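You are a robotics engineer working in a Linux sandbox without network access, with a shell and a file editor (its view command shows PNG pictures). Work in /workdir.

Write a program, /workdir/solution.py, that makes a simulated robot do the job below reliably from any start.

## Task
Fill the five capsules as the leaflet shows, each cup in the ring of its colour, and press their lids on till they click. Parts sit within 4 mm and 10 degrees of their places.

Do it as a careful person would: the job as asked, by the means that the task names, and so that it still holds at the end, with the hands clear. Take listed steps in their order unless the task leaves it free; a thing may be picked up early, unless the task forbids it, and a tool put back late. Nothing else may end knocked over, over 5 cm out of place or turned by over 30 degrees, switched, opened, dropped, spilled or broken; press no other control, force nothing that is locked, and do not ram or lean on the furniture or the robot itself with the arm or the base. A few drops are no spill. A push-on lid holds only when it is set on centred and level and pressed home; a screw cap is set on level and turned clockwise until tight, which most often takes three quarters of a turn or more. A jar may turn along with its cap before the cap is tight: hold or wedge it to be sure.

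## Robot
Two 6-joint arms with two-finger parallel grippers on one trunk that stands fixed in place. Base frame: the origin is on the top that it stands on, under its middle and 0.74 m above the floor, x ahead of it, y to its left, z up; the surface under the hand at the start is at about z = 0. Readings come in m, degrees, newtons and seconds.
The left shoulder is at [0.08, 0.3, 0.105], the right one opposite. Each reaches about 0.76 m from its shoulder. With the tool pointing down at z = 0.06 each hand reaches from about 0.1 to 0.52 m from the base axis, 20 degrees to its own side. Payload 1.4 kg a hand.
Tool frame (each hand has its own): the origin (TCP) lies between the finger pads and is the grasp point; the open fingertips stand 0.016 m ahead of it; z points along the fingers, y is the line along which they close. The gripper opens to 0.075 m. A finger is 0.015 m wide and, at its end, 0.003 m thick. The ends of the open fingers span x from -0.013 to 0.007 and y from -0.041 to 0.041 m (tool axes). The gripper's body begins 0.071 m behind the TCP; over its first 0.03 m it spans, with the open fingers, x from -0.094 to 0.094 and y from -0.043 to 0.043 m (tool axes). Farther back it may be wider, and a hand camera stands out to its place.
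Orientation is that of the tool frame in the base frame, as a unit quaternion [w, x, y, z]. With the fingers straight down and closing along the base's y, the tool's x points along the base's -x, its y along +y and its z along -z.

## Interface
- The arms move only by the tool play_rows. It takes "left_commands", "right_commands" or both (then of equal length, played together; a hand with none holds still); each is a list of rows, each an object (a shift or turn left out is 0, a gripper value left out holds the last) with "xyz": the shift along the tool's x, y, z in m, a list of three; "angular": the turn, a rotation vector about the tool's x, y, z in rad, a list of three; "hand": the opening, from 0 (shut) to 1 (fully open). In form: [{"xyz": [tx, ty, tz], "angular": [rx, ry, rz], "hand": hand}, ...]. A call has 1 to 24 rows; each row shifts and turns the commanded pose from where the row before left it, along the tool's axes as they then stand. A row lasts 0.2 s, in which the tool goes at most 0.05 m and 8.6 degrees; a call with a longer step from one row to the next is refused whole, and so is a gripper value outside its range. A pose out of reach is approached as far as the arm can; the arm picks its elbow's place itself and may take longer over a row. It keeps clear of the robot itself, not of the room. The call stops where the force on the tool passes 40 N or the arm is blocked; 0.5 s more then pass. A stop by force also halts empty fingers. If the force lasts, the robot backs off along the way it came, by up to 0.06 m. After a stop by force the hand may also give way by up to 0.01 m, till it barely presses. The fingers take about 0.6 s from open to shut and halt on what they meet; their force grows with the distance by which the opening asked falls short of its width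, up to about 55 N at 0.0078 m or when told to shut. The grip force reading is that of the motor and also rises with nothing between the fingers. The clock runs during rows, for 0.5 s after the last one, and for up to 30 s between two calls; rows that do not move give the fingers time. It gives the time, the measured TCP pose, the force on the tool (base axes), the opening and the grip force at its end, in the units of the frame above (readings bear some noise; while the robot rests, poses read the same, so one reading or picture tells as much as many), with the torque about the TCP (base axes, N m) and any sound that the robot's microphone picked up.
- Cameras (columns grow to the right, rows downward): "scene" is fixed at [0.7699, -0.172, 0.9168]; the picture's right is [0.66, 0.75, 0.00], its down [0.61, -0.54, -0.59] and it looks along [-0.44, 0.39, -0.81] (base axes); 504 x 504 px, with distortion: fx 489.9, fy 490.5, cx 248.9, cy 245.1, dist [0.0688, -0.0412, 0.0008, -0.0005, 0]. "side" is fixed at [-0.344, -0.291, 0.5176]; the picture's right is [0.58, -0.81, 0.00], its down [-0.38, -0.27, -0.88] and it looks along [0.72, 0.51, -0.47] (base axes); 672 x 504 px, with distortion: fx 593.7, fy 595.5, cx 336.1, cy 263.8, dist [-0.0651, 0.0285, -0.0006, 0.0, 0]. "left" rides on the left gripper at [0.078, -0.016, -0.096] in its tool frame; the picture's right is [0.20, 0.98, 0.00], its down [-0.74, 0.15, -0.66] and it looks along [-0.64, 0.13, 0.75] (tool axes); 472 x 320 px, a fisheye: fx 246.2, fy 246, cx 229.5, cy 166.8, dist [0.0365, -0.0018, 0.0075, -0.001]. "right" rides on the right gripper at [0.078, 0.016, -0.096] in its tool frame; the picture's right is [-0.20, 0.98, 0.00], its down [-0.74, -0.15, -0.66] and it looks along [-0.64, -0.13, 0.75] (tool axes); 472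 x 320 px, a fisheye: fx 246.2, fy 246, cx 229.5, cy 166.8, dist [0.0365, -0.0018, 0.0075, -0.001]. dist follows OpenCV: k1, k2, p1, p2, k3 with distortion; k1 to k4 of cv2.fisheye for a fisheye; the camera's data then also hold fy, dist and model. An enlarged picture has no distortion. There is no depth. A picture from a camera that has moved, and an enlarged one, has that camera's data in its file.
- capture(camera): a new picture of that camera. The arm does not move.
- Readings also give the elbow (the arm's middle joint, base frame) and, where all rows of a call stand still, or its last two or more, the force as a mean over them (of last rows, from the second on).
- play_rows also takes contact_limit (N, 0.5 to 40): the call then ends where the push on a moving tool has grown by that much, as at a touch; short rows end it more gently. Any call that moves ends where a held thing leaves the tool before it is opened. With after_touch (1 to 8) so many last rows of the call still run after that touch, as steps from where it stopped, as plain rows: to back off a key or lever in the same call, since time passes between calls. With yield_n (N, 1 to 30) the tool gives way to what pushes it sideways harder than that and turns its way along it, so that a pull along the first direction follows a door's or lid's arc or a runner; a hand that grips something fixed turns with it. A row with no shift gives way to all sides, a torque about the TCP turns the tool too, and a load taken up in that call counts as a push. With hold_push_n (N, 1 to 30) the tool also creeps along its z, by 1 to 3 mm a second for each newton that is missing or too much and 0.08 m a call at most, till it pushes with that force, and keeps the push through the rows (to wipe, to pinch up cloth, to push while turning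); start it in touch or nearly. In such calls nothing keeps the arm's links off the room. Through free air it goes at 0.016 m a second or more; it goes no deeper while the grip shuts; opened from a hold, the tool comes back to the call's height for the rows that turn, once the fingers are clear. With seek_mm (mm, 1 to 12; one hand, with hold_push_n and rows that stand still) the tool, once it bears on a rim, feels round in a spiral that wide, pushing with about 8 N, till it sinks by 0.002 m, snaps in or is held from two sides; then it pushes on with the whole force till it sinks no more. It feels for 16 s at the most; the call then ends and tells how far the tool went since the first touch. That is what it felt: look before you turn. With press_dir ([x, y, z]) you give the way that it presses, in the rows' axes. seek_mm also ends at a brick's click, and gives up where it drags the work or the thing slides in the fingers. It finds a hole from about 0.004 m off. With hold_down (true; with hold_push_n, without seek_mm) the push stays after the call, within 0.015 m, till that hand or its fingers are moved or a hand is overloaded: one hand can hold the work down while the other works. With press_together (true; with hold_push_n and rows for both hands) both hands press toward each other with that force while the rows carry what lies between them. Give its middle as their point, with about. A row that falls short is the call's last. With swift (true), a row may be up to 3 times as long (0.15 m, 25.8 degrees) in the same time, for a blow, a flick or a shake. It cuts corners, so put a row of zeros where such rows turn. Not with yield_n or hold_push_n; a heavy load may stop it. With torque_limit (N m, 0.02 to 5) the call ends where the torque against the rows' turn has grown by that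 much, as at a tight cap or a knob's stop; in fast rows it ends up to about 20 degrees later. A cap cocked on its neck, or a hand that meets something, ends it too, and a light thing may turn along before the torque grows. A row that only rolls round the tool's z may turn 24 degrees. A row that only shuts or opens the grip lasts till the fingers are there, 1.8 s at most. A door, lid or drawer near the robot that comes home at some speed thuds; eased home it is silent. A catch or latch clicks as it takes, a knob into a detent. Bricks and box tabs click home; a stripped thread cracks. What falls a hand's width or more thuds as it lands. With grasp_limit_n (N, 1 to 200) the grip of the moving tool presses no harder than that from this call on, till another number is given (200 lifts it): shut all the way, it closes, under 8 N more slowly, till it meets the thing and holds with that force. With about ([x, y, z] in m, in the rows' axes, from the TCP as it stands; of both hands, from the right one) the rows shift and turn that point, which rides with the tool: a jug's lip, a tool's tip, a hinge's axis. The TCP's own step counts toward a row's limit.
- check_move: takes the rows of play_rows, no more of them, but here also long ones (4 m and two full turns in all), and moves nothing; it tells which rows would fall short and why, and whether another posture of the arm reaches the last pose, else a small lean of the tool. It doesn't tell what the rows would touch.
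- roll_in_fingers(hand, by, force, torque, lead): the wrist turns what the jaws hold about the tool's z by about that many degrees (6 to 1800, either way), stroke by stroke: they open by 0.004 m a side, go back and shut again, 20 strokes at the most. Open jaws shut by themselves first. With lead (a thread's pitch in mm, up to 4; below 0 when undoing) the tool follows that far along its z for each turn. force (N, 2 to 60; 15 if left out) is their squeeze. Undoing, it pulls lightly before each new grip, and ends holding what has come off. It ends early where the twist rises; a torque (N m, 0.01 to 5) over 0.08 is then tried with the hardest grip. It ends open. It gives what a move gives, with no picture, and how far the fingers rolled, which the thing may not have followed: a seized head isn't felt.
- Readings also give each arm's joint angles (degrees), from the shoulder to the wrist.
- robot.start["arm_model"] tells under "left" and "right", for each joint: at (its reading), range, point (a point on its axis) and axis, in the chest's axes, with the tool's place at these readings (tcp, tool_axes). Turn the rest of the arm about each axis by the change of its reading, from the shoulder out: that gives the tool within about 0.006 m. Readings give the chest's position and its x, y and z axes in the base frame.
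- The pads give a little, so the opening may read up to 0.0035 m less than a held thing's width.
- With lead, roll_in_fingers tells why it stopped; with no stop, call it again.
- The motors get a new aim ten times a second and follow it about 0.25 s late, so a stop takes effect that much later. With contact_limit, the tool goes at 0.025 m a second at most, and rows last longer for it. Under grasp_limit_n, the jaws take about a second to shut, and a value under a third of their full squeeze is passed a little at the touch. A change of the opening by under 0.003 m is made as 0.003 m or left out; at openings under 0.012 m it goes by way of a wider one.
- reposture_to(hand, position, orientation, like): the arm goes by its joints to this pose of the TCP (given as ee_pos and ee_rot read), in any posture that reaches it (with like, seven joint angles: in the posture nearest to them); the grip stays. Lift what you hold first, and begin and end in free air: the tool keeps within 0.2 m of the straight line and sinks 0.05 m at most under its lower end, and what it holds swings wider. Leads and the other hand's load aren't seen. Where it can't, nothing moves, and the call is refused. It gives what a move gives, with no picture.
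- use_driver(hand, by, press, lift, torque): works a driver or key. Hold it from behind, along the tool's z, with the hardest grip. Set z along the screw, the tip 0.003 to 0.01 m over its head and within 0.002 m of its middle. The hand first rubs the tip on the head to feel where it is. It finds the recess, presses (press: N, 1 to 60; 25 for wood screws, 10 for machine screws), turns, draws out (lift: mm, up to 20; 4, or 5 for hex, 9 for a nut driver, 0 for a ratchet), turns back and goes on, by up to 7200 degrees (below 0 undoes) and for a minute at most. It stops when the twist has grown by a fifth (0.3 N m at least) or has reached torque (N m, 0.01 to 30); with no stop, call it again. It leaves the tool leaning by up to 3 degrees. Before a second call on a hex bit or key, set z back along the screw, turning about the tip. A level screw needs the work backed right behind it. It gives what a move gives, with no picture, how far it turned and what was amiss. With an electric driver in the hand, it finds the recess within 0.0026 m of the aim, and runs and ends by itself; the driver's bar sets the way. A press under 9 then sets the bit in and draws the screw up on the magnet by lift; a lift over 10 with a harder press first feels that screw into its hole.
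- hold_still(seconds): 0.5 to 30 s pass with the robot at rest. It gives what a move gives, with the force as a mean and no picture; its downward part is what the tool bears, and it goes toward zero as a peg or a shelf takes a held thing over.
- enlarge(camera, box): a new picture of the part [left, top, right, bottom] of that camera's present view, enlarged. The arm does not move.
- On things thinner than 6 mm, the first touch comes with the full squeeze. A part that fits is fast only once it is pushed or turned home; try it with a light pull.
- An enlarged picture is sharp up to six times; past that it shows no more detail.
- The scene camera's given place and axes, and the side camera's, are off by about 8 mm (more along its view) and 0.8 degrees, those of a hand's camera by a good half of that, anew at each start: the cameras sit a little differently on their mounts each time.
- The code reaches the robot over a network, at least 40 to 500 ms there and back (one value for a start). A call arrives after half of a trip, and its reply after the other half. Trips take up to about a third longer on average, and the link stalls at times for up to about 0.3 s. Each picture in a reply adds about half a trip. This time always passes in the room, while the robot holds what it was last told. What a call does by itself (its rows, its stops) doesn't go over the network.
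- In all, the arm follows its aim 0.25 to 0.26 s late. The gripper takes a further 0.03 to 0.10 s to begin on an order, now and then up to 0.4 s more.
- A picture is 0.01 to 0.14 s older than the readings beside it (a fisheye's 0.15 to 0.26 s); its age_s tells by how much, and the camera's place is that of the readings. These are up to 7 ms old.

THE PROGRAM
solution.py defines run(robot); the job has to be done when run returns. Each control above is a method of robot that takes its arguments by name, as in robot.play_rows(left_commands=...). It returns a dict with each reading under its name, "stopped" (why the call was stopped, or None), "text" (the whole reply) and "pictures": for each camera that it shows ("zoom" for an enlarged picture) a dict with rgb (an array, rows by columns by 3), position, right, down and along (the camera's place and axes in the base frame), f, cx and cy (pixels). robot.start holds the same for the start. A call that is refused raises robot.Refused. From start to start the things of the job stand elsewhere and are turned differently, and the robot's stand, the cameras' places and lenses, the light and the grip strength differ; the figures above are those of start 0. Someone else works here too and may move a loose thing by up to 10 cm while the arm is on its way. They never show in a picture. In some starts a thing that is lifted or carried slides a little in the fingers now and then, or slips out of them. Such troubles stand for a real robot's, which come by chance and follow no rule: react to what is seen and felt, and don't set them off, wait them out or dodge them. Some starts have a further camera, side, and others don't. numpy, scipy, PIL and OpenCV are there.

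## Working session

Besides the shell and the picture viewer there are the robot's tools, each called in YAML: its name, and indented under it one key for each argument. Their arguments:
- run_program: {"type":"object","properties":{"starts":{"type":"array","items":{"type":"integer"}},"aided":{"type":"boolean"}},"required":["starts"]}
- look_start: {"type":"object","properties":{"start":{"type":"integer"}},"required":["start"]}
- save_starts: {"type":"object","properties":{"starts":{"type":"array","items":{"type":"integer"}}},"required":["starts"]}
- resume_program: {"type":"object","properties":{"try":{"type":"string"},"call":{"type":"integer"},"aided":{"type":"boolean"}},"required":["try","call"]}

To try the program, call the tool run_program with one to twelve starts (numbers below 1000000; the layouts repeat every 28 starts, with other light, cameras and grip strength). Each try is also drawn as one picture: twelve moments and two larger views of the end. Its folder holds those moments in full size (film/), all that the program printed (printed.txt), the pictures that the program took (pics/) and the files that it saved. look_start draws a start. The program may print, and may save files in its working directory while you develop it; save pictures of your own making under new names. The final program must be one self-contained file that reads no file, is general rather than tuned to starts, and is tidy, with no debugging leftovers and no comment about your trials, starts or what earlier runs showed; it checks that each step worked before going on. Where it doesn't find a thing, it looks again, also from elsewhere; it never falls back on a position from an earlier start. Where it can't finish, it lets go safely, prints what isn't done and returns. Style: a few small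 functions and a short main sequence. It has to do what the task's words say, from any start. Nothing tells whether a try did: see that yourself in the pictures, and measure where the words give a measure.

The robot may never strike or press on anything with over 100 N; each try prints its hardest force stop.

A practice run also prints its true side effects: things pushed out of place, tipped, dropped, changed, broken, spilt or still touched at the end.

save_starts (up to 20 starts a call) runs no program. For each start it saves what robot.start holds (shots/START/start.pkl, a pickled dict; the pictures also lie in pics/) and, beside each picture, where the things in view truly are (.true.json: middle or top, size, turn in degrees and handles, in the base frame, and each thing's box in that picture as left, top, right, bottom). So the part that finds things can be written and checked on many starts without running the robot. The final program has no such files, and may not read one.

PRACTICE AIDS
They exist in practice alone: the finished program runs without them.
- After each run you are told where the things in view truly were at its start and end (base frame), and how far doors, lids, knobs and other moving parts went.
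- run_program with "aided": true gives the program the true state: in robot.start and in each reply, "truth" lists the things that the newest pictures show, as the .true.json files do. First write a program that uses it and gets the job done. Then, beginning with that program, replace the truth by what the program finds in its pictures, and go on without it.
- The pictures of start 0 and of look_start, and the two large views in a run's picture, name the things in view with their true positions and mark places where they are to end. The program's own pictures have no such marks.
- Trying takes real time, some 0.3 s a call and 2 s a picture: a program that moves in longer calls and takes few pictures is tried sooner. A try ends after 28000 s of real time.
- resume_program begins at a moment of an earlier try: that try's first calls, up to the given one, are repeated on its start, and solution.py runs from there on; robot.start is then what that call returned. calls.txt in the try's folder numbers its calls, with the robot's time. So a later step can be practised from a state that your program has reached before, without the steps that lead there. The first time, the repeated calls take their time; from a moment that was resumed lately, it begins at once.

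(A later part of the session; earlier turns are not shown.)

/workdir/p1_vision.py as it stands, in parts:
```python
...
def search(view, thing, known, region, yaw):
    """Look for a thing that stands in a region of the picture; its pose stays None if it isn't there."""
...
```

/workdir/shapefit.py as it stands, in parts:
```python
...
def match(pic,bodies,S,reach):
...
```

run_program:
  starts: [6,10,16,17,18,20,23,24]
  aided: true

```text
start 6: the program ran to its end; ended at 1179 s after 757 calls; force stops 0; side effects: capsule lid1 is still touched; picture: runs/029_start6/film.png
truly, at the start (base frame, m): capsule holder middle [0.368, 0.141, 0.024], turned -135.0 degrees; green capsule cup middle [0.54, 0.367, 0.021], turned -135.0 degrees; toy duck middle [0.549, 0.269, 0.017], turned -135.0 degrees; pink capsule cup middle [0.637, 0.357, 0.021], turned -135.0 degrees; toy die middle [0.284, 0.004, 0.015], turned -135.0 degrees; blue capsule cup middle [0.583, 0.411, 0.021], turned -135.0 degrees; toy car middle [0.506, 0.226, 0.014], turned -135.0 degrees; red capsule cup middle [0.452, 0.279, 0.021], turned -135.0 degrees; star eraser middle [0.241, -0.041, 0.014], turned -135.0 degrees; yellow capsule cup middle [0.496, 0.323, 0.021], turned -135.0 degrees; bouncy ball middle [0.593, 0.313, 0.017], turned -135.0 degrees; clear capsule lid middle [0.152, -0.128, 0.019], turned -135.0 degrees; clear capsule lid middle [0.23, 0.057, 0.019], turned -135.0 degrees; clear capsule lid middle [0.186, 0.013, 0.019], turned -135.0 degrees; clear capsule lid middle [0.142, -0.03, 0.019], turned -135.0 degrees; clear capsule lid middle [0.098, -0.074, 0.019], turned -135.0 degrees
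truly, at the end (base frame, m): capsule holder middle [0.367, 0.142, 0.024], turned -135.0 degrees; green capsule cup middle [0.437, 0.168, 0.043], turned -162.0 degrees; toy duck middle [0.439, 0.167, 0.043], turned -131.0 degrees; pink capsule cup middle [0.389, 0.12, 0.043], turned -169.0 degrees; toy die middle [0.389, 0.121, 0.04], turned -137.0 degrees; blue capsule cup middle [0.341, 0.072, 0.043], turned 159.0 degrees; toy car middle [0.342, 0.075, 0.039], turned -130.0 degrees; red capsule cup middle [0.369, 0.188, 0.043], turned -165.0 degrees; star eraser middle [0.371, 0.189, 0.039], turned -135.0 degrees; yellow capsule cup middle [0.322, 0.139, 0.043], turned -167.0 degrees; bouncy ball middle [0.323, 0.138, 0.042], turned -177.0 degrees; clear capsule lid middle [0.389, 0.12, 0.065], turned -79.0 degrees; clear capsule lid middle [0.322, 0.139, 0.121], turned -116.0 degrees; clear capsule lid middle [0.369, 0.188, 0.065], turned -71.0 degrees; clear capsule lid middle [0.341, 0.072, 0.065], turned -90.0 degrees; clear capsule lid middle [0.437, 0.168, 0.065], turned -72.0 degrees
=1122
 [717] look 0.4s miss [ 2.5  0.8  0.9  0.2  2.5 -0.1] jump [-2.5 -0.8 -1.6 -0.2 -2.5 -0.1] hold [-1.1  0.7 23.3 -3.   0.2] m0.71  lid?0.34
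   TRUE after trouble yellow cup [322. 139.  43.] y-168 t0; clear lid [321. 139. 121.] y-108 t5
 [721] look 0.5s miss [-0.3 -1.6 -0.7  0.2  0.5 -0.3] jump [ 0.5  1.7  0.1 -0.1 -0.5  0.3] hold [-1.1  0.4 23.  -0.9  0.3] m0.65  lid?0.37
 [725] look 0.4s miss [-1.5  1.3 -1.4 -0.4 -2.1  0.3] jump [ 1.6 -0.6  1.2  0.1  2.2 -0.3] hold [-1.   0.2 23.   2.5 -0.6] m0.69  
 [728] look 0.4s miss [-0.3  0.   0.9  0.3 -0.4  0.1] jump [ 0.3  0.   0.1  0.1  0.7 -0. ] hold [-0.9  0.  23.   0.7  0.2] m0.70  
 [732] look 0.4s miss [-1.5  1.9 -4.4  0.5  0.4 -0.2] jump [ 0.2  0.1  0.3 -0.1  0.2  0.3] hold [-1.  -0.2 22.9 -0.1  0.5] m0.72  
   lid before release [ 1.9 -2.1  4.4] 0.5
close_capsule yellow: the lid doesn't go down on the yellow cup
TROUBLE call 732 held lid tool [320.1 126.9  80.3] opening 0.0473
== trouble: call 732, t=1147
 [735] look 0.4s miss [ 1.1 -1.   0.1 -0.3  1.8 -0.4] jump [-0.3  0.7 -0.5  0.3 -1.8  0.3] hold [-0.7  0.6 22.7 -2.4  0.2] m0.73  lid?0.39
   TRUE after trouble clear lid [322. 139. 121.] y-108 t4
 [739] look 0.4s miss [ 0.3  0.7  0.5 -0.   0.5 -0. ] jump [-0.6 -0.8 -0.5 -0.1 -0.4 -0.2] hold [-0.7  0.4 22.5 -0.7 -0.1] m0.60  lid?0.44
 [741] look 0.4s miss [-0.7 -1.1  0.7  0.5 -0.9  0.2] jump [ 0.6  1.6  0.1 -0.5  0.7 -0.1] hold [-0.6  0.  22.5  1.2  0.4] m0.76  
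 [743] look 0.4s miss [-0.8 -0.  -0.5  0.3 -1.7 -0.8] jump [ 0.8 -0.2  0.3  0.3  1.   0.1] hold [-0.5  0.2 22.4  2.   0.2] m0.74  
 [745] look 0.4s miss [-1.1 -0.4 -0.6  0.  -2.2 -0.5] jump [ 0.4  0.3  0.5  0.   0.8 -0.2] hold [-0.4  0.2 22.3  2.4 -0.1] m0.71  
 [748] look 0.4s miss [-1.1 -0.1 -0.9  0.5 -2.3  0.3] jump [ 0.5 -0.1  0.4 -0.3  0.5 -0.2] hold [-0.3  0.4 22.1  2.5  0.2] m0.75  
 [752] look 0.4s miss [ 0.1  1.5 -4.5  0.2 -0.   0.5] jump [-1.1 -0.8  0.4  0.   0.3 -0.3] hold [-0.2  0.1 21.9 -0.   0.2] m0.78  
   lid before release [ 0.2 -1.6  4.9] 0.2
close_capsule yellow: the lid doesn't go down on the yellow cup
TROUBLE call 752 held lid tool [318.8 126.9  79.5] opening 0.0473
== trouble: call 752, t=1173
 [755] look 0.4s miss [ 0.1 -0.7  0.4  0.3  1.8 -0.3] jump [-0.3  1.  -0.9 -0.2 -1.8  0.3] hold [-0.1  0.4 21.7 -2.2  0.5] m0.89  lid?0.41
   TRUE after trouble yellow cup [322. 139.  43.] y-167 t0; bouncy ball [323. 138.  42.] y-177 t0; clear lid [322. 139. 121.] y-116 t2
   TRUE  
== close_capsule yellow False: call 757, t=1177

start 10: the program ran to its end; ended at 942 s after 553 calls; force stops 0; side effects: capsule lid0 is still touched; picture: runs/029_start10/film.png
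truly, at the start (base frame, m): capsule holder middle [0.368, 0.141, 0.024], turned -135.0 degrees; green capsule cup middle [0.54, 0.367, 0.021], turned -135.0 degrees; toy duck middle [0.549, 0.269, 0.017], turned -135.0 degrees; pink capsule cup middle [0.637, 0.357, 0.021], turned -135.0 degrees; toy die middle [0.284, 0.004, 0.015], turned -135.0 degrees; blue capsule cup middle [0.583, 0.411, 0.021], turned -135.0 degrees; toy car middle [0.506, 0.226, 0.014], turned -135.0 degrees; red capsule cup middle [0.452, 0.279, 0.021], turned -135.0 degrees; star eraser middle [0.241, -0.041, 0.014], turned -135.0 degrees; yellow capsule cup middle [0.496, 0.323, 0.021], turned -135.0 degrees; bouncy ball middle [0.593, 0.313, 0.017], turned -135.0 degrees; clear capsule lid middle [0.152, -0.128, 0.019], turned -135.0 degrees; clear capsule lid middle [0.23, 0.057, 0.019], turned -135.0 degrees; clear capsule lid middle [0.186, 0.013, 0.019], turned -135.0 degrees; clear capsule lid middle [0.142, -0.03, 0.019], turned -135.0 degrees; clear capsule lid middle [0.098, -0.074, 0.019], turned -135.0 degrees
truly, at the end (base frame, m): capsule holder middle [0.367, 0.141, 0.024], turned -135.0 degrees; green capsule cup middle [0.436, 0.167, 0.043], turned -165.0 degrees; toy duck middle [0.428, 0.17, 0.042], turned -85.0 degrees; pink capsule cup middle [0.388, 0.118, 0.043], turned -165.0 degrees; toy die middle [0.383, 0.116, 0.04], turned -134.0 degrees; blue capsule cup middle [0.34, 0.071, 0.043], turned 166.0 degrees; toy car middle [0.341, 0.071, 0.039], turned -136.0 degrees; red capsule cup middle [0.369, 0.186, 0.043], turned -174.0 degrees; star eraser middle [0.371, 0.185, 0.039], turned -134.0 degrees; yellow capsule cup middle [0.323, 0.138, 0.043],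 turned -178.0 degrees; bouncy ball middle [0.316, 0.138, 0.042], turned -178.0 degrees; clear capsule lid middle [0.388, 0.118, 0.12], turned -79.0 degrees; clear capsule lid middle [0.23, 0.057, 0.019], turned -135.0 degrees; clear capsule lid middle [0.186, 0.013, 0.019], turned -135.0 degrees; clear capsule lid middle [0.142, -0.03, 0.019], turned -135.0 degrees; clear capsule lid middle [0.436, 0.167, 0.065], turned -70.0 degrees
  0.3 -1. ] m1.00  blue cup?0.29 yellow cup?0.24 lid?0.30
 [519] look 0.5s miss [ 1.8  0.7 -1.3  0.2  1.4  0.3] jump [-1.7 -0.9  0.4 -0.5 -1.3 -0.3] hold [ 1.1 -0.3 21.3 -1.4  0.1] m1.00  blue cup?0.25 red cup?0.19 lid?0.19
   lid before release [-2.2 -1.1  1.8] 1.4
close_capsule pink: the lid doesn't go down on the pink cup
TROUBLE call 519 held lid tool [387.  107.7  75.6] opening 0.0468
== trouble: call 519, t=892
 [522] look 0.4s miss [-1.2 -1.6  2.1 -0.4 -1.2 -0.2] jump [ 2.   1.4 -0.1  0.2  1.2  0.4] hold [ 1.1 -0.3 21.3 -0.1  0. ] m0.98  lid?0.25
   TRUE after trouble toy die [383. 116.  40.] y-133 t0; clear lid [387. 119. 119.] y-80 t1
 [526] look 0.4s miss [-0.  -0.5  0.3 -0.1 -0.1 -0.1] jump [-0.2 -0.5  0.2  0.1  0.  -0. ] hold [ 1.1 -0.4 21.3  0.3 -0.1] m0.98  lid?0.24
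 [531] look 0.4s miss [ 0.2  0.3 -0.5 -0.4  0.3  0.4] jump [-0.6 -0.6  0.5  0.2 -0.2 -0.2] hold [ 1.1 -0.3 21.3  0.  -0.7] m1.00  blue cup?0.27 yellow cup?0.26 lid?0.29
 [535] look 0.4s miss [ 1.9  0.8 -1.3  0.2  1.1  0.2] jump [-1.2 -0.5  0.  -0.5 -1.2 -0.2] hold [ 1.2 -0.3 21.2 -1.1  0.1] m1.00  blue cup?0.24 red cup?0.19 lid?0.17
   lid before release [-2.5 -0.9  2. ] 1.1
close_capsule pink: the lid doesn't go down on the pink cup
TROUBLE call 535 held lid tool [387.  107.5  75.5] opening 0.0468
== trouble: call 535, t=916
 [538] look 0.4s miss [-2.4 -0.6 -1.6 -0.1 -0.8 -0.2] jump [1.5 0.7 0.  0.1 1.1 0.3] hold [ 1.1 -0.4 21.2 -0.1  0.2] m0.93  lid?0.25
   TRUE after trouble pink cup [388. 118.  43.] y-165 t0; toy die [383. 116.  40.] y-134 t0; clear lid [388. 118. 122.] y-80 t1
 [542] look 0.4s miss [-1.  -0.1  1.9 -0.2 -0.3 -0.1] jump [0.4 0.2 0.1 0.1 0.1 0. ] hold [ 1.1 -0.4 21.2  0.5 -0.2] m0.96  lid?0.24
 [544] look 0.5s miss [ 0.5  0.1 -1.1 -0.4 -0.   0.2] jump [-0.2 -0.   0.1  0.3 -0.1 -0.2] hold [ 1.2 -0.3 21.2  0.3 -0.7] m1.00  blue cup?0.26 yellow cup?0.27 lid?0.29
 [548] look 0.5s miss [ 1.6  0.7 -1.2  0.4  1.1  0. ] jump [-1.2 -0.7  0.6 -0.6 -1.1 -0.2] hold [ 1.2 -0.3 21.1 -1.2  0.2] m1.00  blue cup?0.30 red cup?0.20 lid?0.25
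   lid before release [-2.2 -1.1  1.7] 1.2
close_capsule pink: the lid doesn't go down on the pink cup
TROUBLE call 548 held lid tool [387.4 107.6  75.3] opening 0.0468
== trouble: call 548, t=935
 [551] look 0.4s miss [-2.  -1.5  0.6 -0.3 -1.2 -0.3] jump [ 1.9  1.5 -0.6  0.1  1.2  0.3] hold [ 1.2 -0.4 21.1  0.   0.1] m0.96  lid?0.22
   TRUE after trouble clear lid [388. 118. 120.] y-79 t1
   TRUE  
== close_capsule pink False: call 553, t=940

start 16: the program ran to its end; ended at 1101 s after 774 calls; force stops 0; side effects: none; picture: runs/029_start16/film.png
truly, at the start (base frame, m): capsule holder middle [0.368, 0.141, 0.024], turned -135.0 degrees; green capsule cup middle [0.54, 0.367, 0.021], turned -135.0 degrees; toy duck middle [0.549, 0.269, 0.017], turned -135.0 degrees; pink capsule cup middle [0.637, 0.357, 0.021], turned -135.0 degrees; toy die middle [0.284, 0.004, 0.015], turned -135.0 degrees; blue capsule cup middle [0.583, 0.411, 0.021], turned -135.0 degrees; toy car middle [0.506, 0.226, 0.014], turned -135.0 degrees; red capsule cup middle [0.452, 0.279, 0.021], turned -135.0 degrees; star eraser middle [0.241, -0.041, 0.014], turned -135.0 degrees; yellow capsule cup middle [0.496, 0.323, 0.021], turned -135.0 degrees; bouncy ball middle [0.593, 0.313, 0.017], turned -135.0 degrees; clear capsule lid middle [0.152, -0.128, 0.019], turned -135.0 degrees; clear capsule lid middle [0.23, 0.057, 0.019], turned -135.0 degrees; clear capsule lid middle [0.186, 0.013, 0.019], turned -135.0 degrees; clear capsule lid middle [0.142, -0.03, 0.019], turned -135.0 degrees; clear capsule lid middle [0.098, -0.074, 0.019], turned -135.0 degrees
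truly, at the end (base frame, m): capsule holder middle [0.367, 0.141, 0.024], turned -135.0 degrees; green capsule cup middle [0.437, 0.167, 0.043], turned -164.0 degrees; toy duck middle [0.435, 0.163, 0.042], turned -133.0 degrees; pink capsule cup middle [0.389, 0.118, 0.043], turned -162.0 degrees; toy die middle [0.387, 0.119, 0.04], turned -134.0 degrees; blue capsule cup middle [0.341, 0.071, 0.043], turned 176.0 degrees; toy car middle [0.34, 0.07, 0.039], turned -135.0 degrees; red capsule cup middle [0.37, 0.186, 0.043], turned -145.0 degrees; star eraser middle [0.371, 0.185, 0.039], turned -133.0 degrees; yellow capsule cup middle [0.321, 0.139, 0.043], turned -164.0 degrees; bouncy ball middle [0.323, 0.139, 0.042], turned -174.0 degrees; clear capsule lid middle [0.389, 0.118, 0.065], turned -84.0 degrees; clear capsule lid middle [0.321, 0.139, 0.065], turned -114.0 degrees; clear capsule lid middle [0.37, 0.186, 0.065], turned -60.0 degrees; clear capsule lid middle [0.341, 0.071, 0.065], turned -79.0 degrees; clear capsule lid middle [0.437, 0.167, 0.065], turned -73.0 degrees
11] grip 0.0 -> 0.0 mm, 7.1 N
 [713] look 0.5s miss [-1.1 -0.2  1.7  1.  -0.8 -0.5] jump [ 1.  -0.  -1.8 -1.1  1.   0.3]   
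  [717] TEXT ['heard: snap']
   TRUE  red cup [370. 186.  43.] y-145 t0; star eraser [371. 185.  39.] y-133 t0; clear lid [370. 186.  65.] y-60 t0
== close_capsule red True: call 721, t=1026
 [722] grip 59.0 -> 59.2 mm, 0.1 N
 [725] look 0.3s miss [-1.2  8.7 -1.  -1.8 -0.1 -1.1] jump [ 2.1 -9.  -0.7  1.9  0.4  1.1]   lid?0.33
 [727] look 0.3s miss [-3.9 -0.   0.5  0.1 -0.4 -0.5] jump [ 3.4  0.2 -0.1 -0.2  0.4  0.3]   
 [729] look 0.3s miss [-0.7 -0.5  0.5  0.3 -1.5 -0.2] jump [ 0.1 -0.2 -0.   0.   0.2 -0.1]   
 [732] look 0.3s miss [ 1.1 -0.5 -1.5  0.4 -0.2  0.1] jump [-1.4  1.2  0.  -0.4  0.  -0.2]   
 [734] look 0.2s miss [ 0.1  0.3  1.4  0.3 -0.1  0.7] jump [-0.3  0.2 -0.  -0.1  0.  -0.1]   
 [735] grip 0.0 -> 43.8 mm, 10.0 N
 [736] look 0.3s miss [ 1.9 -1.3 -0.4 -0.4 -0.2  0.2] jump [-1.5  0.5  0.6  0.4  0.1 -0.3]   
 [739] look 0.4s miss [-5.  -0.3 -1.5 -0.7 -2.3  0.2] jump [ 4.7 -0.7  1.8  0.6  2.3 -0. ] hold [ 1.4  0.6 21.2  1.5 -0.5] m0.67  
 [741] look 0.4s miss [ 4.3 -1.2  0.2  0.9  1.2  0.7] jump [-3.9  0.6 -0.1 -1.  -1.1 -0.5] hold [ 1.7 -0.1 21.2 -1.4  1.1] m0.67  
 [746] look 0.4s miss [ 1.3 -0.6 -0.5  0.9  2.2  1.2] jump [-0.4  0.3  0.3 -0.3  0.1 -0.2] hold [ 1.8 -0.2 20.9 -2.5  1.2] m0.81  
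 [750] look 0.5s miss [ 0.6  0.1 -0.3 -0.7  0.3  0.1] jump [-0.2 -0.1  0.1  0.2 -0.   0. ] hold [ 1.8 -0.3 20.5 -0.6 -0.6] m0.84  
 [754] look 0.3s miss [ 0.9 -1.7 -1.3  0.1 -0.2 -0. ] jump [ 0.4  0.7  0.1 -0.1 -0.2 -0. ] hold [ 1.9 -0.1 20.  -0.7  0.2] m0.92  
   lid before release [-0.5  1.4  2.1] 0.8
   release lid est [  -0.5    1.4    2.1    0.6   -0.7 -121.6] true ['[321. 139.  66.] y-113 t2']
 [755] grip 0.0 -> 48.4 mm, 7.2 N
 [756] grip 0.0 -> 48.4 mm, 6.2 N
 [757] grip 0.0 -> 48.4 mm, 5.2 N
 [758] grip 57.4 -> 57.4 mm, 0.1 N
 [760] look 0.5s miss [-1.6  0.1  0.5 -0.1 -0.2 -0.1] jump [ 1.3  0.1 -0.2  0.   0.3  0.1]   lid?0.44
   inspect lid [ 0.1  1.   1.9 -2.3 -3.6 -0. ] m0.92 s1.00
 [761] grip 0.0 -> 0.0 mm, 40.8 N
 [763] look 0.5s miss [ 0.3  0.9 -0.3 -0.5 -0.3 -0.3] jump [ 0.1 -0.7  0.4  0.7  0.6  0.3]   
  [766] TEXT ['heard: snap']
   TRUE  yellow cup [321. 139.  43.] y-164 t0; bouncy ball [323. 139.  42.] y-174 t0; clear lid [321. 139.  65.] y-114 t0
== close_capsule yellow True: call 770, t=1096
   TRUE  
END clear_lid[389,118,65] clear_lid[321,139,65] clear_lid[370,186,65] clear_lid[341,71,65] clear_lid[437,167,65]

start 17: the program ran to its end; ended at 929 s after 599 calls; force stops 0; side effects: none; picture: runs/029_start17/film.png
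truly, at the start (base frame, m): capsule holder middle [0.368, 0.141, 0.024], turned -135.0 degrees; green capsule cup middle [0.54, 0.367, 0.021], turned -135.0 degrees; toy duck middle [0.549, 0.269, 0.017], turned -135.0 degrees; pink capsule cup middle [0.637, 0.357, 0.021], turned -135.0 degrees; toy die middle [0.284, 0.004, 0.015], turned -135.0 degrees; blue capsule cup middle [0.583, 0.411, 0.021], turned -135.0 degrees; toy car middle [0.506, 0.226, 0.014], turned -135.0 degrees; red capsule cup middle [0.452, 0.279, 0.021], turned -135.0 degrees; star eraser middle [0.241, -0.041, 0.014], turned -135.0 degrees; yellow capsule cup middle [0.496, 0.323, 0.021], turned -135.0 degrees; bouncy ball middle [0.593, 0.313, 0.017], turned -135.0 degrees; clear capsule lid middle [0.152, -0.128, 0.019], turned -135.0 degrees; clear capsule lid middle [0.23, 0.057, 0.019], turned -135.0 degrees; clear capsule lid middle [0.186, 0.013, 0.019], turned -135.0 degrees; clear capsule lid middle [0.142, -0.03, 0.019], turned -135.0 degrees; clear capsule lid middle [0.098, -0.074, 0.019], turned -135.0 degrees
truly, at the end (base frame, m): capsule holder middle [0.367, 0.142, 0.024], turned -135.0 degrees; green capsule cup middle [0.437, 0.168, 0.043], turned -160.0 degrees; toy duck middle [0.437, 0.169, 0.042], turned -140.0 degrees; pink capsule cup middle [0.389, 0.12, 0.043], turned -166.0 degrees; toy die middle [0.387, 0.121, 0.04], turned -135.0 degrees; blue capsule cup middle [0.341, 0.072, 0.043], turned 156.0 degrees; toy car middle [0.338, 0.07, 0.039], turned -145.0 degrees; red capsule cup middle [0.37, 0.188, 0.043], turned -158.0 degrees; star eraser middle [0.373, 0.188, 0.039], turned -141.0 degrees; yellow capsule cup middle [0.321, 0.14, 0.043],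 turned -165.0 degrees; bouncy ball middle [0.323, 0.139, 0.042], turned -165.0 degrees; clear capsule lid middle [0.389, 0.12, 0.065], turned -92.0 degrees; clear capsule lid middle [0.321, 0.14, 0.065], turned -110.0 degrees; clear capsule lid middle [0.37, 0.188, 0.065], turned -68.0 degrees; clear capsule lid middle [0.341, 0.072, 0.065], turned -86.0 degrees; clear capsule lid middle [0.437, 0.168, 0.065], turned -69.0 degrees
5s miss [ 0.5  1.1 -0.   0.6  0.1  0.1] jump [-0.8 -0.2 -0.2 -0.4 -0.1  0. ]   lid?0.20
  [545] TEXT ['heard: snap']
   TRUE  star eraser [373. 188.  39.] y-141 t0; clear lid [370. 188.  65.] y-68 t0
== close_capsule red True: call 549, t=852
 [550] grip 59.0 -> 58.8 mm, 0.0 N
 [553] look 0.3s miss [-3.7  4.8  0.3 -0.8 -0.1 -1.4] jump [ 4.4 -5.1 -1.3  0.9  0.1  1.4]   
 [555] look 0.3s miss [-0.7  1.3  1.8 -0.9 -0.3 -1. ] jump [ 0.4 -1.2 -0.1  0.7  0.2  0.8]   
 [557] look 0.2s miss [-0.4 -0.7  0.6  0.1 -0.2 -0.2] jump [ 0.3  0.6  0.1 -0.3 -0.   0.4]   
 [558] grip 0.0 -> 42.8 mm, 12.7 N
 [559] look 0.2s miss [ 3.8  0.5 -3.1 -2.8 -1.3 -0.3] jump [-3.6  1.3  2.8  2.9  1.4  0.4]   
 [562] look 0.4s miss [-2.8  3.6 -0.8 -0.2 -0.6  0.1] jump [ 2.2 -2.2 -0.1  0.1  0.9 -0.1] hold [-3.1  1.  23.5  0.5  0.1] m0.73  lid?0.24
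 [566] look 0.4s miss [ 0.5 -1.8  0.2  0.6 -1.  -0.3] jump [-0.3  1.4  0.4 -0.5  0.9 -0.4] hold [-3.  -0.2 23.5  0.8  0.9] m0.73  lid?0.19
 [568] look 0.4s miss [ 1.4 -1.3  1.1  2.   1.8  0.3] jump [-1.7  0.6 -0.9 -1.1 -2.1 -0.3] hold [-2.9 -0.1 23.4 -1.7  2.2] m0.70  
 [571] look 0.4s miss [ 0.3 -0.4  0.2  0.9 -0.9 -0.3] jump [-0.1  0.1  0.1 -0.2  0.2  0. ] hold [-2.9 -0.2 23.3  0.9  1.1] m0.74  
 [574] look 0.4s miss [ 0.3 -0.8 -0.3  1.3 -0.8  0.1] jump [-0.1  0.2  0.3 -0.3  0.1  0. ] hold [-2.9 -0.2 23.2  0.9  1.4] m0.77  
 [578] look 0.4s miss [-0.7  0.9  0.6  0.8  0.5  0.1] jump [ 0.1  0.6 -0.5 -0.3 -0.4 -0.1] hold [-2.8  0.2 22.8 -1.   0.9] m0.71  lid?0.42
   lid before release [ 1.1 -0.  -0.1] 1.4
   release lid est [   1.1   -0.    -0.1    0.3   -1.5 -109.5] true ['[322. 139.  67.] y-111 t4']
 [579] grip 0.0 -> 47.0 mm, 6.3 N
 [580] grip 0.0 -> 47.0 mm, 7.0 N
 [581] grip 0.0 -> 47.2 mm, 5.4 N
 [582] grip 56.2 -> 56.0 mm, 0.1 N
 [584] look 0.5s miss [-1.4  1.1 -1.  -1.1 -1.5 -0.3] jump [ 2.  -1.4  0.4  1.2  1.6  0.4]   lid?0.20
   inspect lid [-0.1  0.4  1.1 -0.6 -1.8  0. ] m0.94 s1.00
 [585] grip 0.0 -> 0.6 mm, 0.0 N
 [587] look 0.5s miss [ 1.2  0.5 -1.1  0.3  0.9 -0.3] jump [-1.1 -0.   0.3 -0.3 -0.7  0.1]   lid?0.18
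  [591] TEXT ['heard: snap']
   TRUE  toy duck [437. 169.  42.] y-140 t0; blue cup [341.  72.  43.] y156 t0; yellow cup [321. 140.  43.] y-165 t0; bouncy ball [323. 139.  42.] y-165 t0; clear lid [321. 140.  65.] y-110 t0; clear lid [341.  72.  65.] y-86 t0
== close_capsule yellow True: call 595, t=923
   TRUE  
END clear_lid[389,120,65] clear_lid[321,140,65] clear_lid[370,188,65] clear_lid[341,72,65] clear_lid[437,168,65]

start 18: the program ran to its end; ended at 953 s after 680 calls; force stops 0; side effects: none; picture: runs/029_start18/film.png
truly, at the start (base frame, m): capsule holder middle [0.368, 0.141, 0.024], turned -135.0 degrees; green capsule cup middle [0.54, 0.367, 0.021], turned -135.0 degrees; toy duck middle [0.549, 0.269, 0.017], turned -135.0 degrees; pink capsule cup middle [0.637, 0.357, 0.021], turned -135.0 degrees; toy die middle [0.284, 0.004, 0.015], turned -135.0 degrees; blue capsule cup middle [0.583, 0.411, 0.021], turned -135.0 degrees; toy car middle [0.506, 0.226, 0.014], turned -135.0 degrees; red capsule cup middle [0.452, 0.279, 0.021], turned -135.0 degrees; star eraser middle [0.241, -0.041, 0.014], turned -135.0 degrees; yellow capsule cup middle [0.496, 0.323, 0.021], turned -135.0 degrees; bouncy ball middle [0.593, 0.313, 0.017], turned -135.0 degrees; clear capsule lid middle [0.152, -0.128, 0.019], turned -135.0 degrees; clear capsule lid middle [0.23, 0.057, 0.019], turned -135.0 degrees; clear capsule lid middle [0.186, 0.013, 0.019], turned -135.0 degrees; clear capsule lid middle [0.142, -0.03, 0.019], turned -135.0 degrees; clear capsule lid middle [0.098, -0.074, 0.019], turned -135.0 degrees
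truly, at the end (base frame, m): capsule holder middle [0.367, 0.142, 0.024], turned -135.0 degrees; green capsule cup middle [0.438, 0.168, 0.043], turned -155.0 degrees; toy duck middle [0.439, 0.168, 0.042], turned -137.0 degrees; pink capsule cup middle [0.389, 0.119, 0.043], turned -169.0 degrees; toy die middle [0.389, 0.12, 0.04], turned -133.0 degrees; blue capsule cup middle [0.341, 0.072, 0.043], turned 168.0 degrees; toy car middle [0.341, 0.072, 0.04], turned -126.0 degrees; red capsule cup middle [0.369, 0.187, 0.043], turned -163.0 degrees; star eraser middle [0.374, 0.189, 0.039], turned -138.0 degrees; yellow capsule cup middle [0.321, 0.14, 0.043], turned -169.0 degrees; bouncy ball middle [0.323, 0.139, 0.042], turned -173.0 degrees; clear capsule lid middle [0.389, 0.119, 0.065], turned -77.0 degrees; clear capsule lid middle [0.321, 0.14, 0.065], turned -115.0 degrees; clear capsule lid middle [0.369, 0.187, 0.065], turned -70.0 degrees; clear capsule lid middle [0.341, 0.072, 0.065], turned -85.0 degrees; clear capsule lid middle [0.438, 0.168, 0.065], turned -63.0 degrees
5 t0; red cup [369. 187.  43.] y-163 t0; star eraser [374. 189.  39.] y-138 t0; clear lid [369. 187.  65.] y-70 t0; clear lid [341.  72.  65.] y-84 t0
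== close_capsule red True: call 620, t=870
 [621] grip 59.0 -> 59.5 mm, 0.1 N
 [624] look 0.3s miss [ 1.3  4.4 -0.7 -2.  -0.2 -0.4] jump [-2.6 -5.4 -0.3  1.9  0.2  0.4]   
 [626] look 0.2s miss [-2.6 -3.   1.7 -0.6 -0.9  0.1] jump [ 2.6  2.4 -0.2  0.1  0.8  0.3]   
 [628] look 0.2s miss [-1.  -1.  -0.6  0.4 -1.2  0.1] jump [ 0.5  0.3 -0.  -0.1  0.2 -0.3]   
 [630] look 0.2s miss [ 0.7  0.2  1.7 -0.4 -0.4  0.3] jump [-0.9 -0.6 -0.5  0.1  0.1 -0.1]   
 [631] grip 0.0 -> 43.9 mm, 9.4 N
 [632] look 0.3s miss [ 2.9 -0.3 -2.2 -1.8 -1.1  0.2] jump [-2.3  0.9  2.2  1.8  1.  -0.2]   
 [635] look 0.4s miss [-1.  -0.2  0.5 -0.1 -0.2 -0.1] jump [ 1.1  0.3  0.4 -0.  -0.1  0.1] hold [-1.6  0.7 22.  -0.4  0.4] m0.85  
 [639] look 0.4s miss [-1.1 -1.1 -1.7  1.2 -0.7  0.3] jump [ 1.2  1.3  1.  -0.9  0.9  0.1] hold [-1.5 -0.1 22.   0.4  1.4] m0.73  
 [642] look 0.4s miss [-0.3 -0.4 -0.4  1.3 -0.4  0.2] jump [ 0.1 -0.  -0.1 -0.1 -0.2 -0.1] hold [-1.4 -0.2 21.8  0.3  1.6] m0.72  
 [646] look 0.4s miss [-0.2 -0.4 -0.6  1.5 -0.3  0.5] jump [-0.5  0.   0.2 -0.1  0.1  0.1] hold [-1.3 -0.1 21.6  0.2  1.7] m0.77  
 [651] look 0.4s miss [-0.5 -0.9 -0.3  1.3  0.3 -0.2] jump [ 0.4  0.4 -0.2  0.1 -0.2  0. ] hold [-1.3 -0.2 21.5 -0.3  1.5] m0.77  
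 [655] look 0.4s miss [-0.6  1.5 -0.1  0.7  0.6 -0.1] jump [-0.9 -0.7 -0.1 -0.4 -0.4 -0.1] hold [-1.2 -0.1 21.1 -1.3  0.9] m0.76  
   lid before release [ 1.2 -0.8  0.5] 1.6
   release lid est [   1.2   -0.8    0.5    0.6   -1.8 -106.3] true ['[322. 139.  66.] y-115 t2']
 [656] grip 0.0 -> 48.3 mm, 6.8 N
 [657] grip 0.0 -> 48.3 mm, 6.9 N
 [658] grip 0.0 -> 48.3 mm, 5.4 N
 [659] grip 57.3 -> 57.4 mm, 0.0 N
 [661] look 0.4s miss [-0.9 -1.3  0.5 -0.6 -0.3  0.1] jump [ 1.1  0.7  0.3  0.5  0.5 -0. ]   lid?0.45
   inspect lid [ 0.2  0.6  1.8 -1.8 -3.3 -0. ] m0.92 s1.00
 [662] grip 0.0 -> 0.0 mm, 24.4 N
 [666] look 0.4s miss [-0.   1.4  1.9 -0.5 -0.  -0.1] jump [-0.2 -0.9 -0.2  0.1 -0.2  0.1]   
 [669] look 0.4s miss [ 0.7 -0.2  0.6 -0.5  0.   0.9] jump [-0.3  0.3  0.1 -0.1 -0.  -0.1]   
  [672] TEXT ['heard: snap']
   TRUE  yellow cup [321. 140.  43.] y-169 t0; bouncy ball [323. 139.  42.] y-173 t0; clear lid [321. 140.  65.] y-115 t0
== close_capsule yellow True: call 676, t=948
   TRUE  
END clear_lid[389,119,65] clear_lid[321,140,65] clear_lid[369,187,65] clear_lid[341,72,65] clear_lid[438,168,65]

start 20: the program ran to its end; ended at 1090 s after 769 calls; force stops 0; side effects: capsule lid1 is still touched; picture: runs/029_start20/film.png
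truly, at the start (base frame, m): capsule holder middle [0.368, 0.141, 0.024], turned -135.0 degrees; green capsule cup middle [0.54, 0.367, 0.021], turned -135.0 degrees; toy duck middle [0.549, 0.269, 0.017], turned -135.0 degrees; pink capsule cup middle [0.637, 0.357, 0.021], turned -135.0 degrees; toy die middle [0.284, 0.004, 0.015], turned -135.0 degrees; blue capsule cup middle [0.583, 0.411, 0.021], turned -135.0 degrees; toy car middle [0.506, 0.226, 0.014], turned -135.0 degrees; red capsule cup middle [0.452, 0.279, 0.021], turned -135.0 degrees; star eraser middle [0.241, -0.041, 0.014], turned -135.0 degrees; yellow capsule cup middle [0.496, 0.323, 0.021], turned -135.0 degrees; bouncy ball middle [0.593, 0.313, 0.017], turned -135.0 degrees; clear capsule lid middle [0.152, -0.128, 0.019], turned -135.0 degrees; clear capsule lid middle [0.23, 0.057, 0.019], turned -135.0 degrees; clear capsule lid middle [0.186, 0.013, 0.019], turned -135.0 degrees; clear capsule lid middle [0.142, -0.03, 0.019], turned -135.0 degrees; clear capsule lid middle [0.098, -0.074, 0.019], turned -135.0 degrees
truly, at the end (base frame, m): capsule holder middle [0.368, 0.142, 0.024], turned -135.0 degrees; green capsule cup middle [0.438, 0.168, 0.043], turned -158.0 degrees; toy duck middle [0.439, 0.164, 0.042], turned -148.0 degrees; pink capsule cup middle [0.389, 0.12, 0.043], turned -164.0 degrees; toy die middle [0.385, 0.12, 0.04], turned -137.0 degrees; blue capsule cup middle [0.342, 0.073, 0.043], turned 165.0 degrees; toy car middle [0.344, 0.069, 0.039], turned -140.0 degrees; red capsule cup middle [0.37, 0.188, 0.043], turned -154.0 degrees; star eraser middle [0.372, 0.188, 0.039], turned -135.0 degrees; yellow capsule cup middle [0.323, 0.139, 0.043],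 turned -165.0 degrees; bouncy ball middle [0.325, 0.14, 0.042], turned -166.0 degrees; clear capsule lid middle [0.389, 0.12, 0.065], turned -96.0 degrees; clear capsule lid middle [0.323, 0.139, 0.121], turned -105.0 degrees; clear capsule lid middle [0.37, 0.188, 0.065], turned -63.0 degrees; clear capsule lid middle [0.342, 0.073, 0.065], turned -83.0 degrees; clear capsule lid middle [0.438, 0.168, 0.065], turned -66.0 degrees
  0.1  0.1] m0.85  
 [723] look 0.4s miss [-1.3  0.7  0.2  0.2 -1.1 -0.2] jump [ 1.4 -0.4  0.7  0.   1.1  0.1] hold [-0.9 -0.2 22.2  1.2 -0. ] m0.86  
 [728] look 0.4s miss [-0.5 -0.2 -0.3 -0.5 -1.7  0.1] jump [ 0.3  0.3 -0.5  0.1  0.1 -0. ] hold [-0.8 -0.2 22.1  1.7 -0.4] m0.88  
 [730] look 0.4s miss [-0.5  0.1 -1.1 -0.3 -2.  -0.2] jump [ 0.3 -0.1  0.1 -0.3  0.4  0.1] hold [-0.7 -0.1 22.   2.1 -0.4] m0.88  
 [735] look 0.4s miss [-0.5  0.2 -1.2 -0.6 -2.2  0. ] jump [ 0.  -0.1 -0.5  0.   0.1 -0. ] hold [-0.6 -0.1 21.9  2.3 -0.7] m0.91  
 [739] look 0.4s miss [ 1.2 -0.4 -5.5 -0.1 -0.2  0.1] jump [-0.3 -0.1 -0.2  0.1 -0.  -0.1] hold [-0.5 -0.1 21.7  0.1 -0.1] m0.96  
   lid before release [-2.2  1.5  5.6] 0.1
close_capsule yellow: the lid doesn't go down on the yellow cup
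TROUBLE call 739 held lid tool [310.2 147.9  80.1] opening 0.0468
== trouble: call 739, t=1055
 [742] look 0.4s miss [ 0.7 -0.5  2.4  0.2  2.  -0.2] jump [-1.8  0.8 -1.4 -0.1 -1.9  0.2] hold [-0.4 -0.1 21.6 -1.9  0.1] m0.98  lid?0.40
   TRUE after trouble star eraser [372. 188.  39.] y-135 t0; yellow cup [324. 139.  43.] y-165 t0; clear lid [322. 140. 120.] y-105 t3
 [746] look 0.5s miss [-0.6  0.   0.6 -0.1  0.   0.2] jump [-0.2  0.2  0.   0.  -0.1 -0. ] hold [-0.3 -0.1 21.5  0.   0. ] m0.91  lid?0.43
 [751] look 0.3s miss [-2.5  1.3 -0.9 -0.5 -1.8  0.1] jump [ 1.9 -0.9  1.1  0.3  1.7 -0.1] hold [-0.2 -0.  21.4  2.  -0.6] m1.00  
 [755] look 0.4s miss [-1.4  0.5  0.1 -0.8 -1.8  0.5] jump [ 1.1 -0.5  0.3  0.8  1.3  0.1] hold [-0.1 -0.  21.3  1.8 -0.9] m0.97  lid?0.38
 [757] look 0.4s miss [-1.2  0.9 -0.  -0.9 -2.1  0.2] jump [ 0.2 -0.2 -0.4  0.   0.3  0.1] hold [-0.1 -0.  21.2  2.1 -1. ] m0.97  lid?0.38
 [760] look 0.4s miss [-1.5  0.7 -0.5 -1.1 -2.1  0.6] jump [ 0.3 -0.  -0.3 -0.   0.  -0. ] hold [ 0.   0.  21.1  2.1 -1.1] m1.00  lid?0.43
 [764] look 0.4s miss [ 0.1 -0.1 -4.1  1.4  2.1  0. ] jump [-1.3  1.3 -0.6 -1.1 -1.7 -0. ] hold [ 0.1 -0.  21.  -2.1  1.5] m0.95  
   lid before release [-0.4  0.3  4.2] 2.6
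close_capsule yellow: the lid doesn't go down on the yellow cup
TROUBLE call 764 held lid tool [311.6 147.5  78. ] opening 0.0468
== trouble: call 764, t=1086
 [767] look 0.4s miss [ 0.6  1.   1.6 -0.2  1.   0.3] jump [-1.4 -0.9 -0.6  0.4 -1.   0. ] hold [ 0.2  0.1 20.9 -3.1  1.2] m0.96  lid?0.42
   TRUE after trouble bouncy ball [325. 140.  42.] y-166 t0; clear lid [323. 139. 120.] y-105 t0
   TRUE  clear lid [323. 139. 121.] y-105 t0
== close_capsule yellow False: call 769, t=1090

start 23: the program ran to its end; ended at 1151 s after 826 calls; force stops 0; side effects: none; picture: runs/029_start23/film.png
truly, at the start (base frame, m): capsule holder middle [0.368, 0.141, 0.024], turned -135.0 degrees; green capsule cup middle [0.54, 0.367, 0.021], turned -135.0 degrees; toy duck middle [0.549, 0.269, 0.017], turned -135.0 degrees; pink capsule cup middle [0.637, 0.357, 0.021], turned -135.0 degrees; toy die middle [0.284, 0.004, 0.015], turned -135.0 degrees; blue capsule cup middle [0.583, 0.411, 0.021], turned -135.0 degrees; toy car middle [0.506, 0.226, 0.014], turned -135.0 degrees; red capsule cup middle [0.452, 0.279, 0.021], turned -135.0 degrees; star eraser middle [0.241, -0.041, 0.014], turned -135.0 degrees; yellow capsule cup middle [0.496, 0.323, 0.021], turned -135.0 degrees; bouncy ball middle [0.593, 0.313, 0.017], turned -135.0 degrees; clear capsule lid middle [0.152, -0.128, 0.019], turned -135.0 degrees; clear capsule lid middle [0.23, 0.057, 0.019], turned -135.0 degrees; clear capsule lid middle [0.186, 0.013, 0.019], turned -135.0 degrees; clear capsule lid middle [0.142, -0.03, 0.019], turned -135.0 degrees; clear capsule lid middle [0.098, -0.074, 0.019], turned -135.0 degrees
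truly, at the end (base frame, m): capsule holder middle [0.366, 0.143, 0.024], turned -135.0 degrees; green capsule cup middle [0.435, 0.168, 0.043], turned -162.0 degrees; toy duck middle [0.432, 0.165, 0.042], turned -137.0 degrees; pink capsule cup middle [0.387, 0.12, 0.043], turned -165.0 degrees; toy die middle [0.387, 0.119, 0.04], turned -135.0 degrees; blue capsule cup middle [0.339, 0.072, 0.043], turned -170.0 degrees; toy car middle [0.341, 0.073, 0.039], turned -124.0 degrees; red capsule cup middle [0.367, 0.188, 0.043], turned -165.0 degrees; star eraser middle [0.37, 0.188, 0.039], turned -134.0 degrees; yellow capsule cup middle [0.32, 0.14, 0.043], turned -174.0 degrees; bouncy ball middle [0.317, 0.146, 0.043], turned -165.0 degrees; clear capsule lid middle [0.387, 0.12, 0.066], turned -91.0 degrees; clear capsule lid middle [0.32, 0.14, 0.065], turned -108.0 degrees; clear capsule lid middle [0.367, 0.188, 0.065], turned -7.0 degrees; clear capsule lid middle [0.339, 0.072, 0.065], turned -86.0 degrees; clear capsule lid middle [0.435, 0.168, 0.065], turned -66.0 degrees
p [367. 188.  43.] y-165 t0; star eraser [370. 188.  39.] y-134 t0; clear lid [367. 188.  65.] y-7 t0; clear lid [339.  72.  65.] y-86 t0; clear lid [435. 168.  65.] y-66 t0
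== close_capsule red True: call 765, t=1067
 [766] grip 59.0 -> 59.2 mm, 0.0 N
 [769] look 0.3s miss [-17.1   2.1  -4.2  -1.9  -3.2   0.4] jump [16.5 -1.7  3.5  1.9  3.2 -0.5]   
 [772] look 0.3s miss [ 5.4 -1.4  1.8  1.4  2.8 -0.5] jump [-6.1  1.7 -3.5 -1.3 -2.7  0.4]   
 [774] look 0.2s miss [-1.3  0.8  1.5 -2.6 -0.7 -1. ] jump [ 0.8 -2.  -0.1  2.5  0.6  0.9]   
 [779] look 0.2s miss [ 2.2 -0.1 -0.4  1.4  0.5  0.1] jump [-2.1 -0.1 -0.1 -1.2 -0.4 -0.1]   
 [782] look 0.2s miss [-0.8 -0.2  1.3  1.3  1.3  0.1] jump [ 1.   0.3 -0.4 -0.3 -0.1 -0.1]   
 [786] look 0.2s miss [-0.3 -0.9  1.   1.2  1.   0.8] jump [ 0.8  0.5 -0.3 -0.1 -0.1 -0. ]   
 [787] grip 0.0 -> 43.0 mm, 13.0 N
 [788] look 0.2s miss [ 2.1 -3.3 -4.6 -3.4 -2.6  0. ] jump [-2.8  2.7  4.3  3.5  2.6 -0.1]   
 [791] look 0.4s miss [-0.9 -0.4  0.6  0.2 -0.4 -0. ] jump [ 1.7 -0.7 -0.  -0.4  0.3  0.1] hold [-2.6  0.7 24.9 -0.1  0.9] m0.87  lid?0.41
 [794] look 0.3s miss [-0.2  0.8 -0.7 -0.4 -1.5  0.4] jump [ 0.5 -0.7  1.1 -0.   1.4 -0.3] hold [-2.6 -0.4 25.   1.4 -0.1] m0.71  
 [798] look 0.4s miss [-0.3 -0.1 -0.4 -0.5 -0.9  0.7] jump [ 0.4  0.1  0.4 -0.1  0.1 -0. ] hold [-2.6 -0.4 24.9  1.  -0.4] m0.73  
 [802] look 0.4s miss [-0.8  0.6 -3.2  0.3 -0.1  0.2] jump [ 0.4  1.  -0.1  0.2  0.2  0.2] hold [-2.6 -0.5 24.8  0.2  0.5] m0.67  
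   lid before release [ 0.5 -1.4  3.5] 0.5
   release lid est [   0.5   -1.4    3.5   -0.5   -0.3 -109. ] true ['[318. 141.  71.] y-109 t5']
 [803] grip 0.0 -> 47.0 mm, 6.6 N
 [804] grip 0.0 -> 47.0 mm, 6.3 N
 [805] grip 0.0 -> 47.0 mm, 4.6 N
 [806] grip 56.0 -> 56.0 mm, 0.1 N
 [808] look 0.5s miss [-0.6  0.2 -0.5  0.3  1.3 -0. ] jump [ 0.1 -0.2 -1.  -0.  -0.9  0. ]   
   inspect lid [ 0.8 -0.3  1.5 -0.5 -2.9  0. ] m0.94 s1.00
 [809] grip 0.0 -> 0.1 mm, 0.0 N
 [811] look 0.4s miss [ 3.2 -1.2  0.6  0.8  2.4  0.2] jump [-2.6  0.6 -0.7 -0.7 -2.3 -0.1]   
 [813] look 0.5s miss [ 0.5  0.2  0.5 -0.3  0.4  0.6] jump [ 0.1 -0.1  0.3 -0.1 -0.1 -0. ]   
  [818] TEXT ['heard: snap']
   TRUE  capsule holder [366. 143.  24.] y-135 t0; yellow cup [320. 140.  43.] y-174 t0; bouncy ball [317. 146.  43.] y-165 t52; clear lid [320. 140.  65.] y-108 t0
== close_capsule yellow True: call 822, t=1145
   TRUE  
END clear_lid[387,120,66] clear_lid[320,140,65] clear_lid[367,188,65] clear_lid[339,72,65] clear_lid[435,168,65]

start 24: the program crashed; ended at 862 s after 516 calls; force stops 0; side effects: none; picture: runs/029_start24/film.png
truly, at the start (base frame, m): capsule holder middle [0.368, 0.141, 0.024], turned -135.0 degrees; green capsule cup middle [0.54, 0.367, 0.021], turned -135.0 degrees; toy duck middle [0.549, 0.269, 0.017], turned -135.0 degrees; pink capsule cup middle [0.637, 0.357, 0.021], turned -135.0 degrees; toy die middle [0.284, 0.004, 0.015], turned -135.0 degrees; blue capsule cup middle [0.583, 0.411, 0.021], turned -135.0 degrees; toy car middle [0.506, 0.226, 0.014], turned -135.0 degrees; red capsule cup middle [0.452, 0.279, 0.021], turned -135.0 degrees; star eraser middle [0.241, -0.041, 0.014], turned -135.0 degrees; yellow capsule cup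 middle [0.496, 0.323, 0.021], turned -135.0 degrees; bouncy ball middle [0.593, 0.313, 0.017], turned -135.0 degrees; clear capsule lid middle [0.152, -0.128, 0.019], turned -135.0 degrees; clear capsule lid middle [0.23, 0.057, 0.019], turned -135.0 degrees; clear capsule lid middle [0.186, 0.013, 0.019], turned -135.0 degrees; clear capsule lid middle [0.142, -0.03, 0.019], turned -135.0 degrees; clear capsule lid middle [0.098, -0.074, 0.019], turned -135.0 degrees
truly, at the end (base frame, m): capsule holder middle [0.371, 0.14, 0.024], turned -134.0 degrees; green capsule cup middle [0.441, 0.166, 0.043], turned -164.0 degrees; toy duck middle [0.55, 0.269, 0.017], turned -135.0 degrees; pink capsule cup middle [0.395, 0.117, 0.043], turned -171.0 degrees; toy die middle [0.368, 0.147, 0.043], turned 91.0 degrees; blue capsule cup middle [0.346, 0.07, 0.043], turned 169.0 degrees; toy car middle [0.507, 0.226, 0.014], turned -135.0 degrees; red capsule cup middle [0.374, 0.185, 0.043], turned -148.0 degrees; star eraser middle [0.376, 0.185, 0.039], turned -132.0 degrees; yellow capsule cup middle [0.503, 0.194, 0.026], turned 78.0 degrees; bouncy ball middle [0.327, 0.138, 0.039], turned -169.0 degrees; clear capsule lid middle [0.153, -0.129, 0.019], turned -135.0 degrees; clear capsule lid middle [0.231, 0.057, 0.019], turned -135.0 degrees; clear capsule lid middle [0.187, 0.013, 0.019], turned -135.0 degrees; clear capsule lid middle [0.143, -0.031, 0.019], turned -135.0 degrees; clear capsule lid middle [0.441, 0.166, 0.065], turned -61.0 degrees
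-> 47.3 mm, 5.5 N
 [496] grip 56.3 -> 56.1 mm, 0.1 N
 [498] look 0.4s miss [ 0.4  0.5 -0.6 -0.  -0.1  0.5] jump [-0.5 -0.6  0.2  0.1  0.2 -0.2]   
   inspect lid [ 0.3 -0.7  1.6 -0.6 -4.1  0. ] m0.96 s1.00
 [499] grip 0.0 -> 0.0 mm, 1.6 N
 [503] look 0.3s miss [ 0.4  0.  -0.3  1.1  0.6 -0.6] jump [-0.7 -0.  -0.3 -1.1 -0.6 -0.2]   
  [507] TEXT ['heard: snap']
   TRUE  green cup [441. 166.  43.] y-164 t0; toy die [368. 147.  43.] y91 t132; toy car [507. 226.  14.] y-135 t0; yellow cup [503. 194.  26.] y78 t31; clear lid [441. 166.  65.] y-61 t0
== close_capsule green True: call 511, t=855
 [512] grip 59.0 -> 59.4 mm, 0.1 N
 [515] look 0.1s miss [-14.2 -21.7   2.4   0.2   0.2  -4.4] jump [ 2.   3.3 -0.1 -0.5 -0.3  1.1]   
Traceback (most recent call last):
  File "solution.py", line 1244, in run
    job(cell)
    ~~~^^^^^^
  File "solution.py", line 1250, in job
    ok=attempt(cell,step,c);truth(cell);save(cell,'%s %s %s'%(step.__name__,c,ok))
  File "solution.py", line 1114, in attempt
    step(cell, colour)
    ~~~~^^^^^^^^^^^^^^
  File "solution.py", line 1107, in close_capsule
    set_lid(cell, lid, cup)
    ~~~~~~~^^^^^^^^^^^^^^^^
  File "solution.py", line 1061, in set_lid
    cell.pick(lid, goal)
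    ~~~~~~~~~^^^^^^^^^^^
  File "solution.py", line 950, in pick
    self.travel(thing.place @ grasp)
    ~~~~~~~~~~~^^^^^^^^^^^^^^^^^^^^^
  File "solution.py", line 922, in travel
    self.arm.anchor()
    ~~~~~~~~~~~~~~~^^
  File "solution.py", line 596, in anchor
    self.reading = self.robot.reposture_to(
                   ~~~~~~~~~~~~~~~~~~~~~~~^
  File "solution.py", line 1141, in g
    s.n+=1;r=f(**a)
             ~^^^^^
Refused: it found no way there; nothing moved
```

```bash
cd /workdir; cat > ev2.py <<'E'
import sys,re,glob
pat=sys.argv[2]
for d in sorted(glob.glob('runs/%s_start*'%sys.argv[1])):
    f=d+'/log.txt'
    import os
    L=open(f if os.path.exists(f) else d+'/printed.txt').read().split('\n');print('#',d[5:]);n=0
    for l in L:
        m=re.match(r'\s*\[(\d+)\]',l)
        if m: n=int(m.group(1))
        if re.search(pat,l): print(' ',n,re.sub(r'\s+',' ',l).replace('. ',' ').replace('.]',']').replace('[ ','[').replace(' ]',']').replace("['",'').replace("']",'')[:int(sys.argv[3]) if len(sys.argv)>3 else 150])
E
python ev2.py 029 '^(set_cup|put_toy|the )|left the tool|stopped'
```

```text
# 029_start10
  249 the duck is 4.3 mm and 36 degrees off
  281 the die isn't where it was
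  350 put_toy yellow: a part has moved
  387 the ball is 5.6 mm and -0 degrees off
# 029_start16
  213 put_toy green: the fingers didn't get hold of the duck
  236 put_toy green: the fingers didn't get hold of the duck
  276 the duck is 5.0 mm and 3 degrees off
  323 the die isn't where it was
  368 the car is 4.6 mm and -89 degrees off
# 029_start17
  282 the car isn't where it was
# 029_start18
  268 the die isn't where it was
  299 the car isn't where it was
  340 the star is 5.2 mm and 1 degrees off
# 029_start20
  52 set_cup green: a part has moved
  264 the duck is 2.8 mm and -13 degrees off
  333 the car isn't where it was
  365 the star isn't where it was
  405 the ball is 6.0 mm and 0 degrees off
# 029_start23
  118 set_cup blue: a part has moved
  258 the duck is 4.3 mm and -1 degrees off
  287 the die isn't where it was
  329 the car isn't where it was
  395 the ball is 6.0 mm and -2 degrees off
# 029_start24
  268 the duck isn't where it was
  309 the die isn't where it was
  316 put_toy blue: the car isn't where it was
  327 put_toy blue: the car isn't where it was
  338 put_toy blue: the car isn't where it was
  349 put_toy blue: the car isn't where it was
# 029_start6
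  316 the car isn't where it was
```

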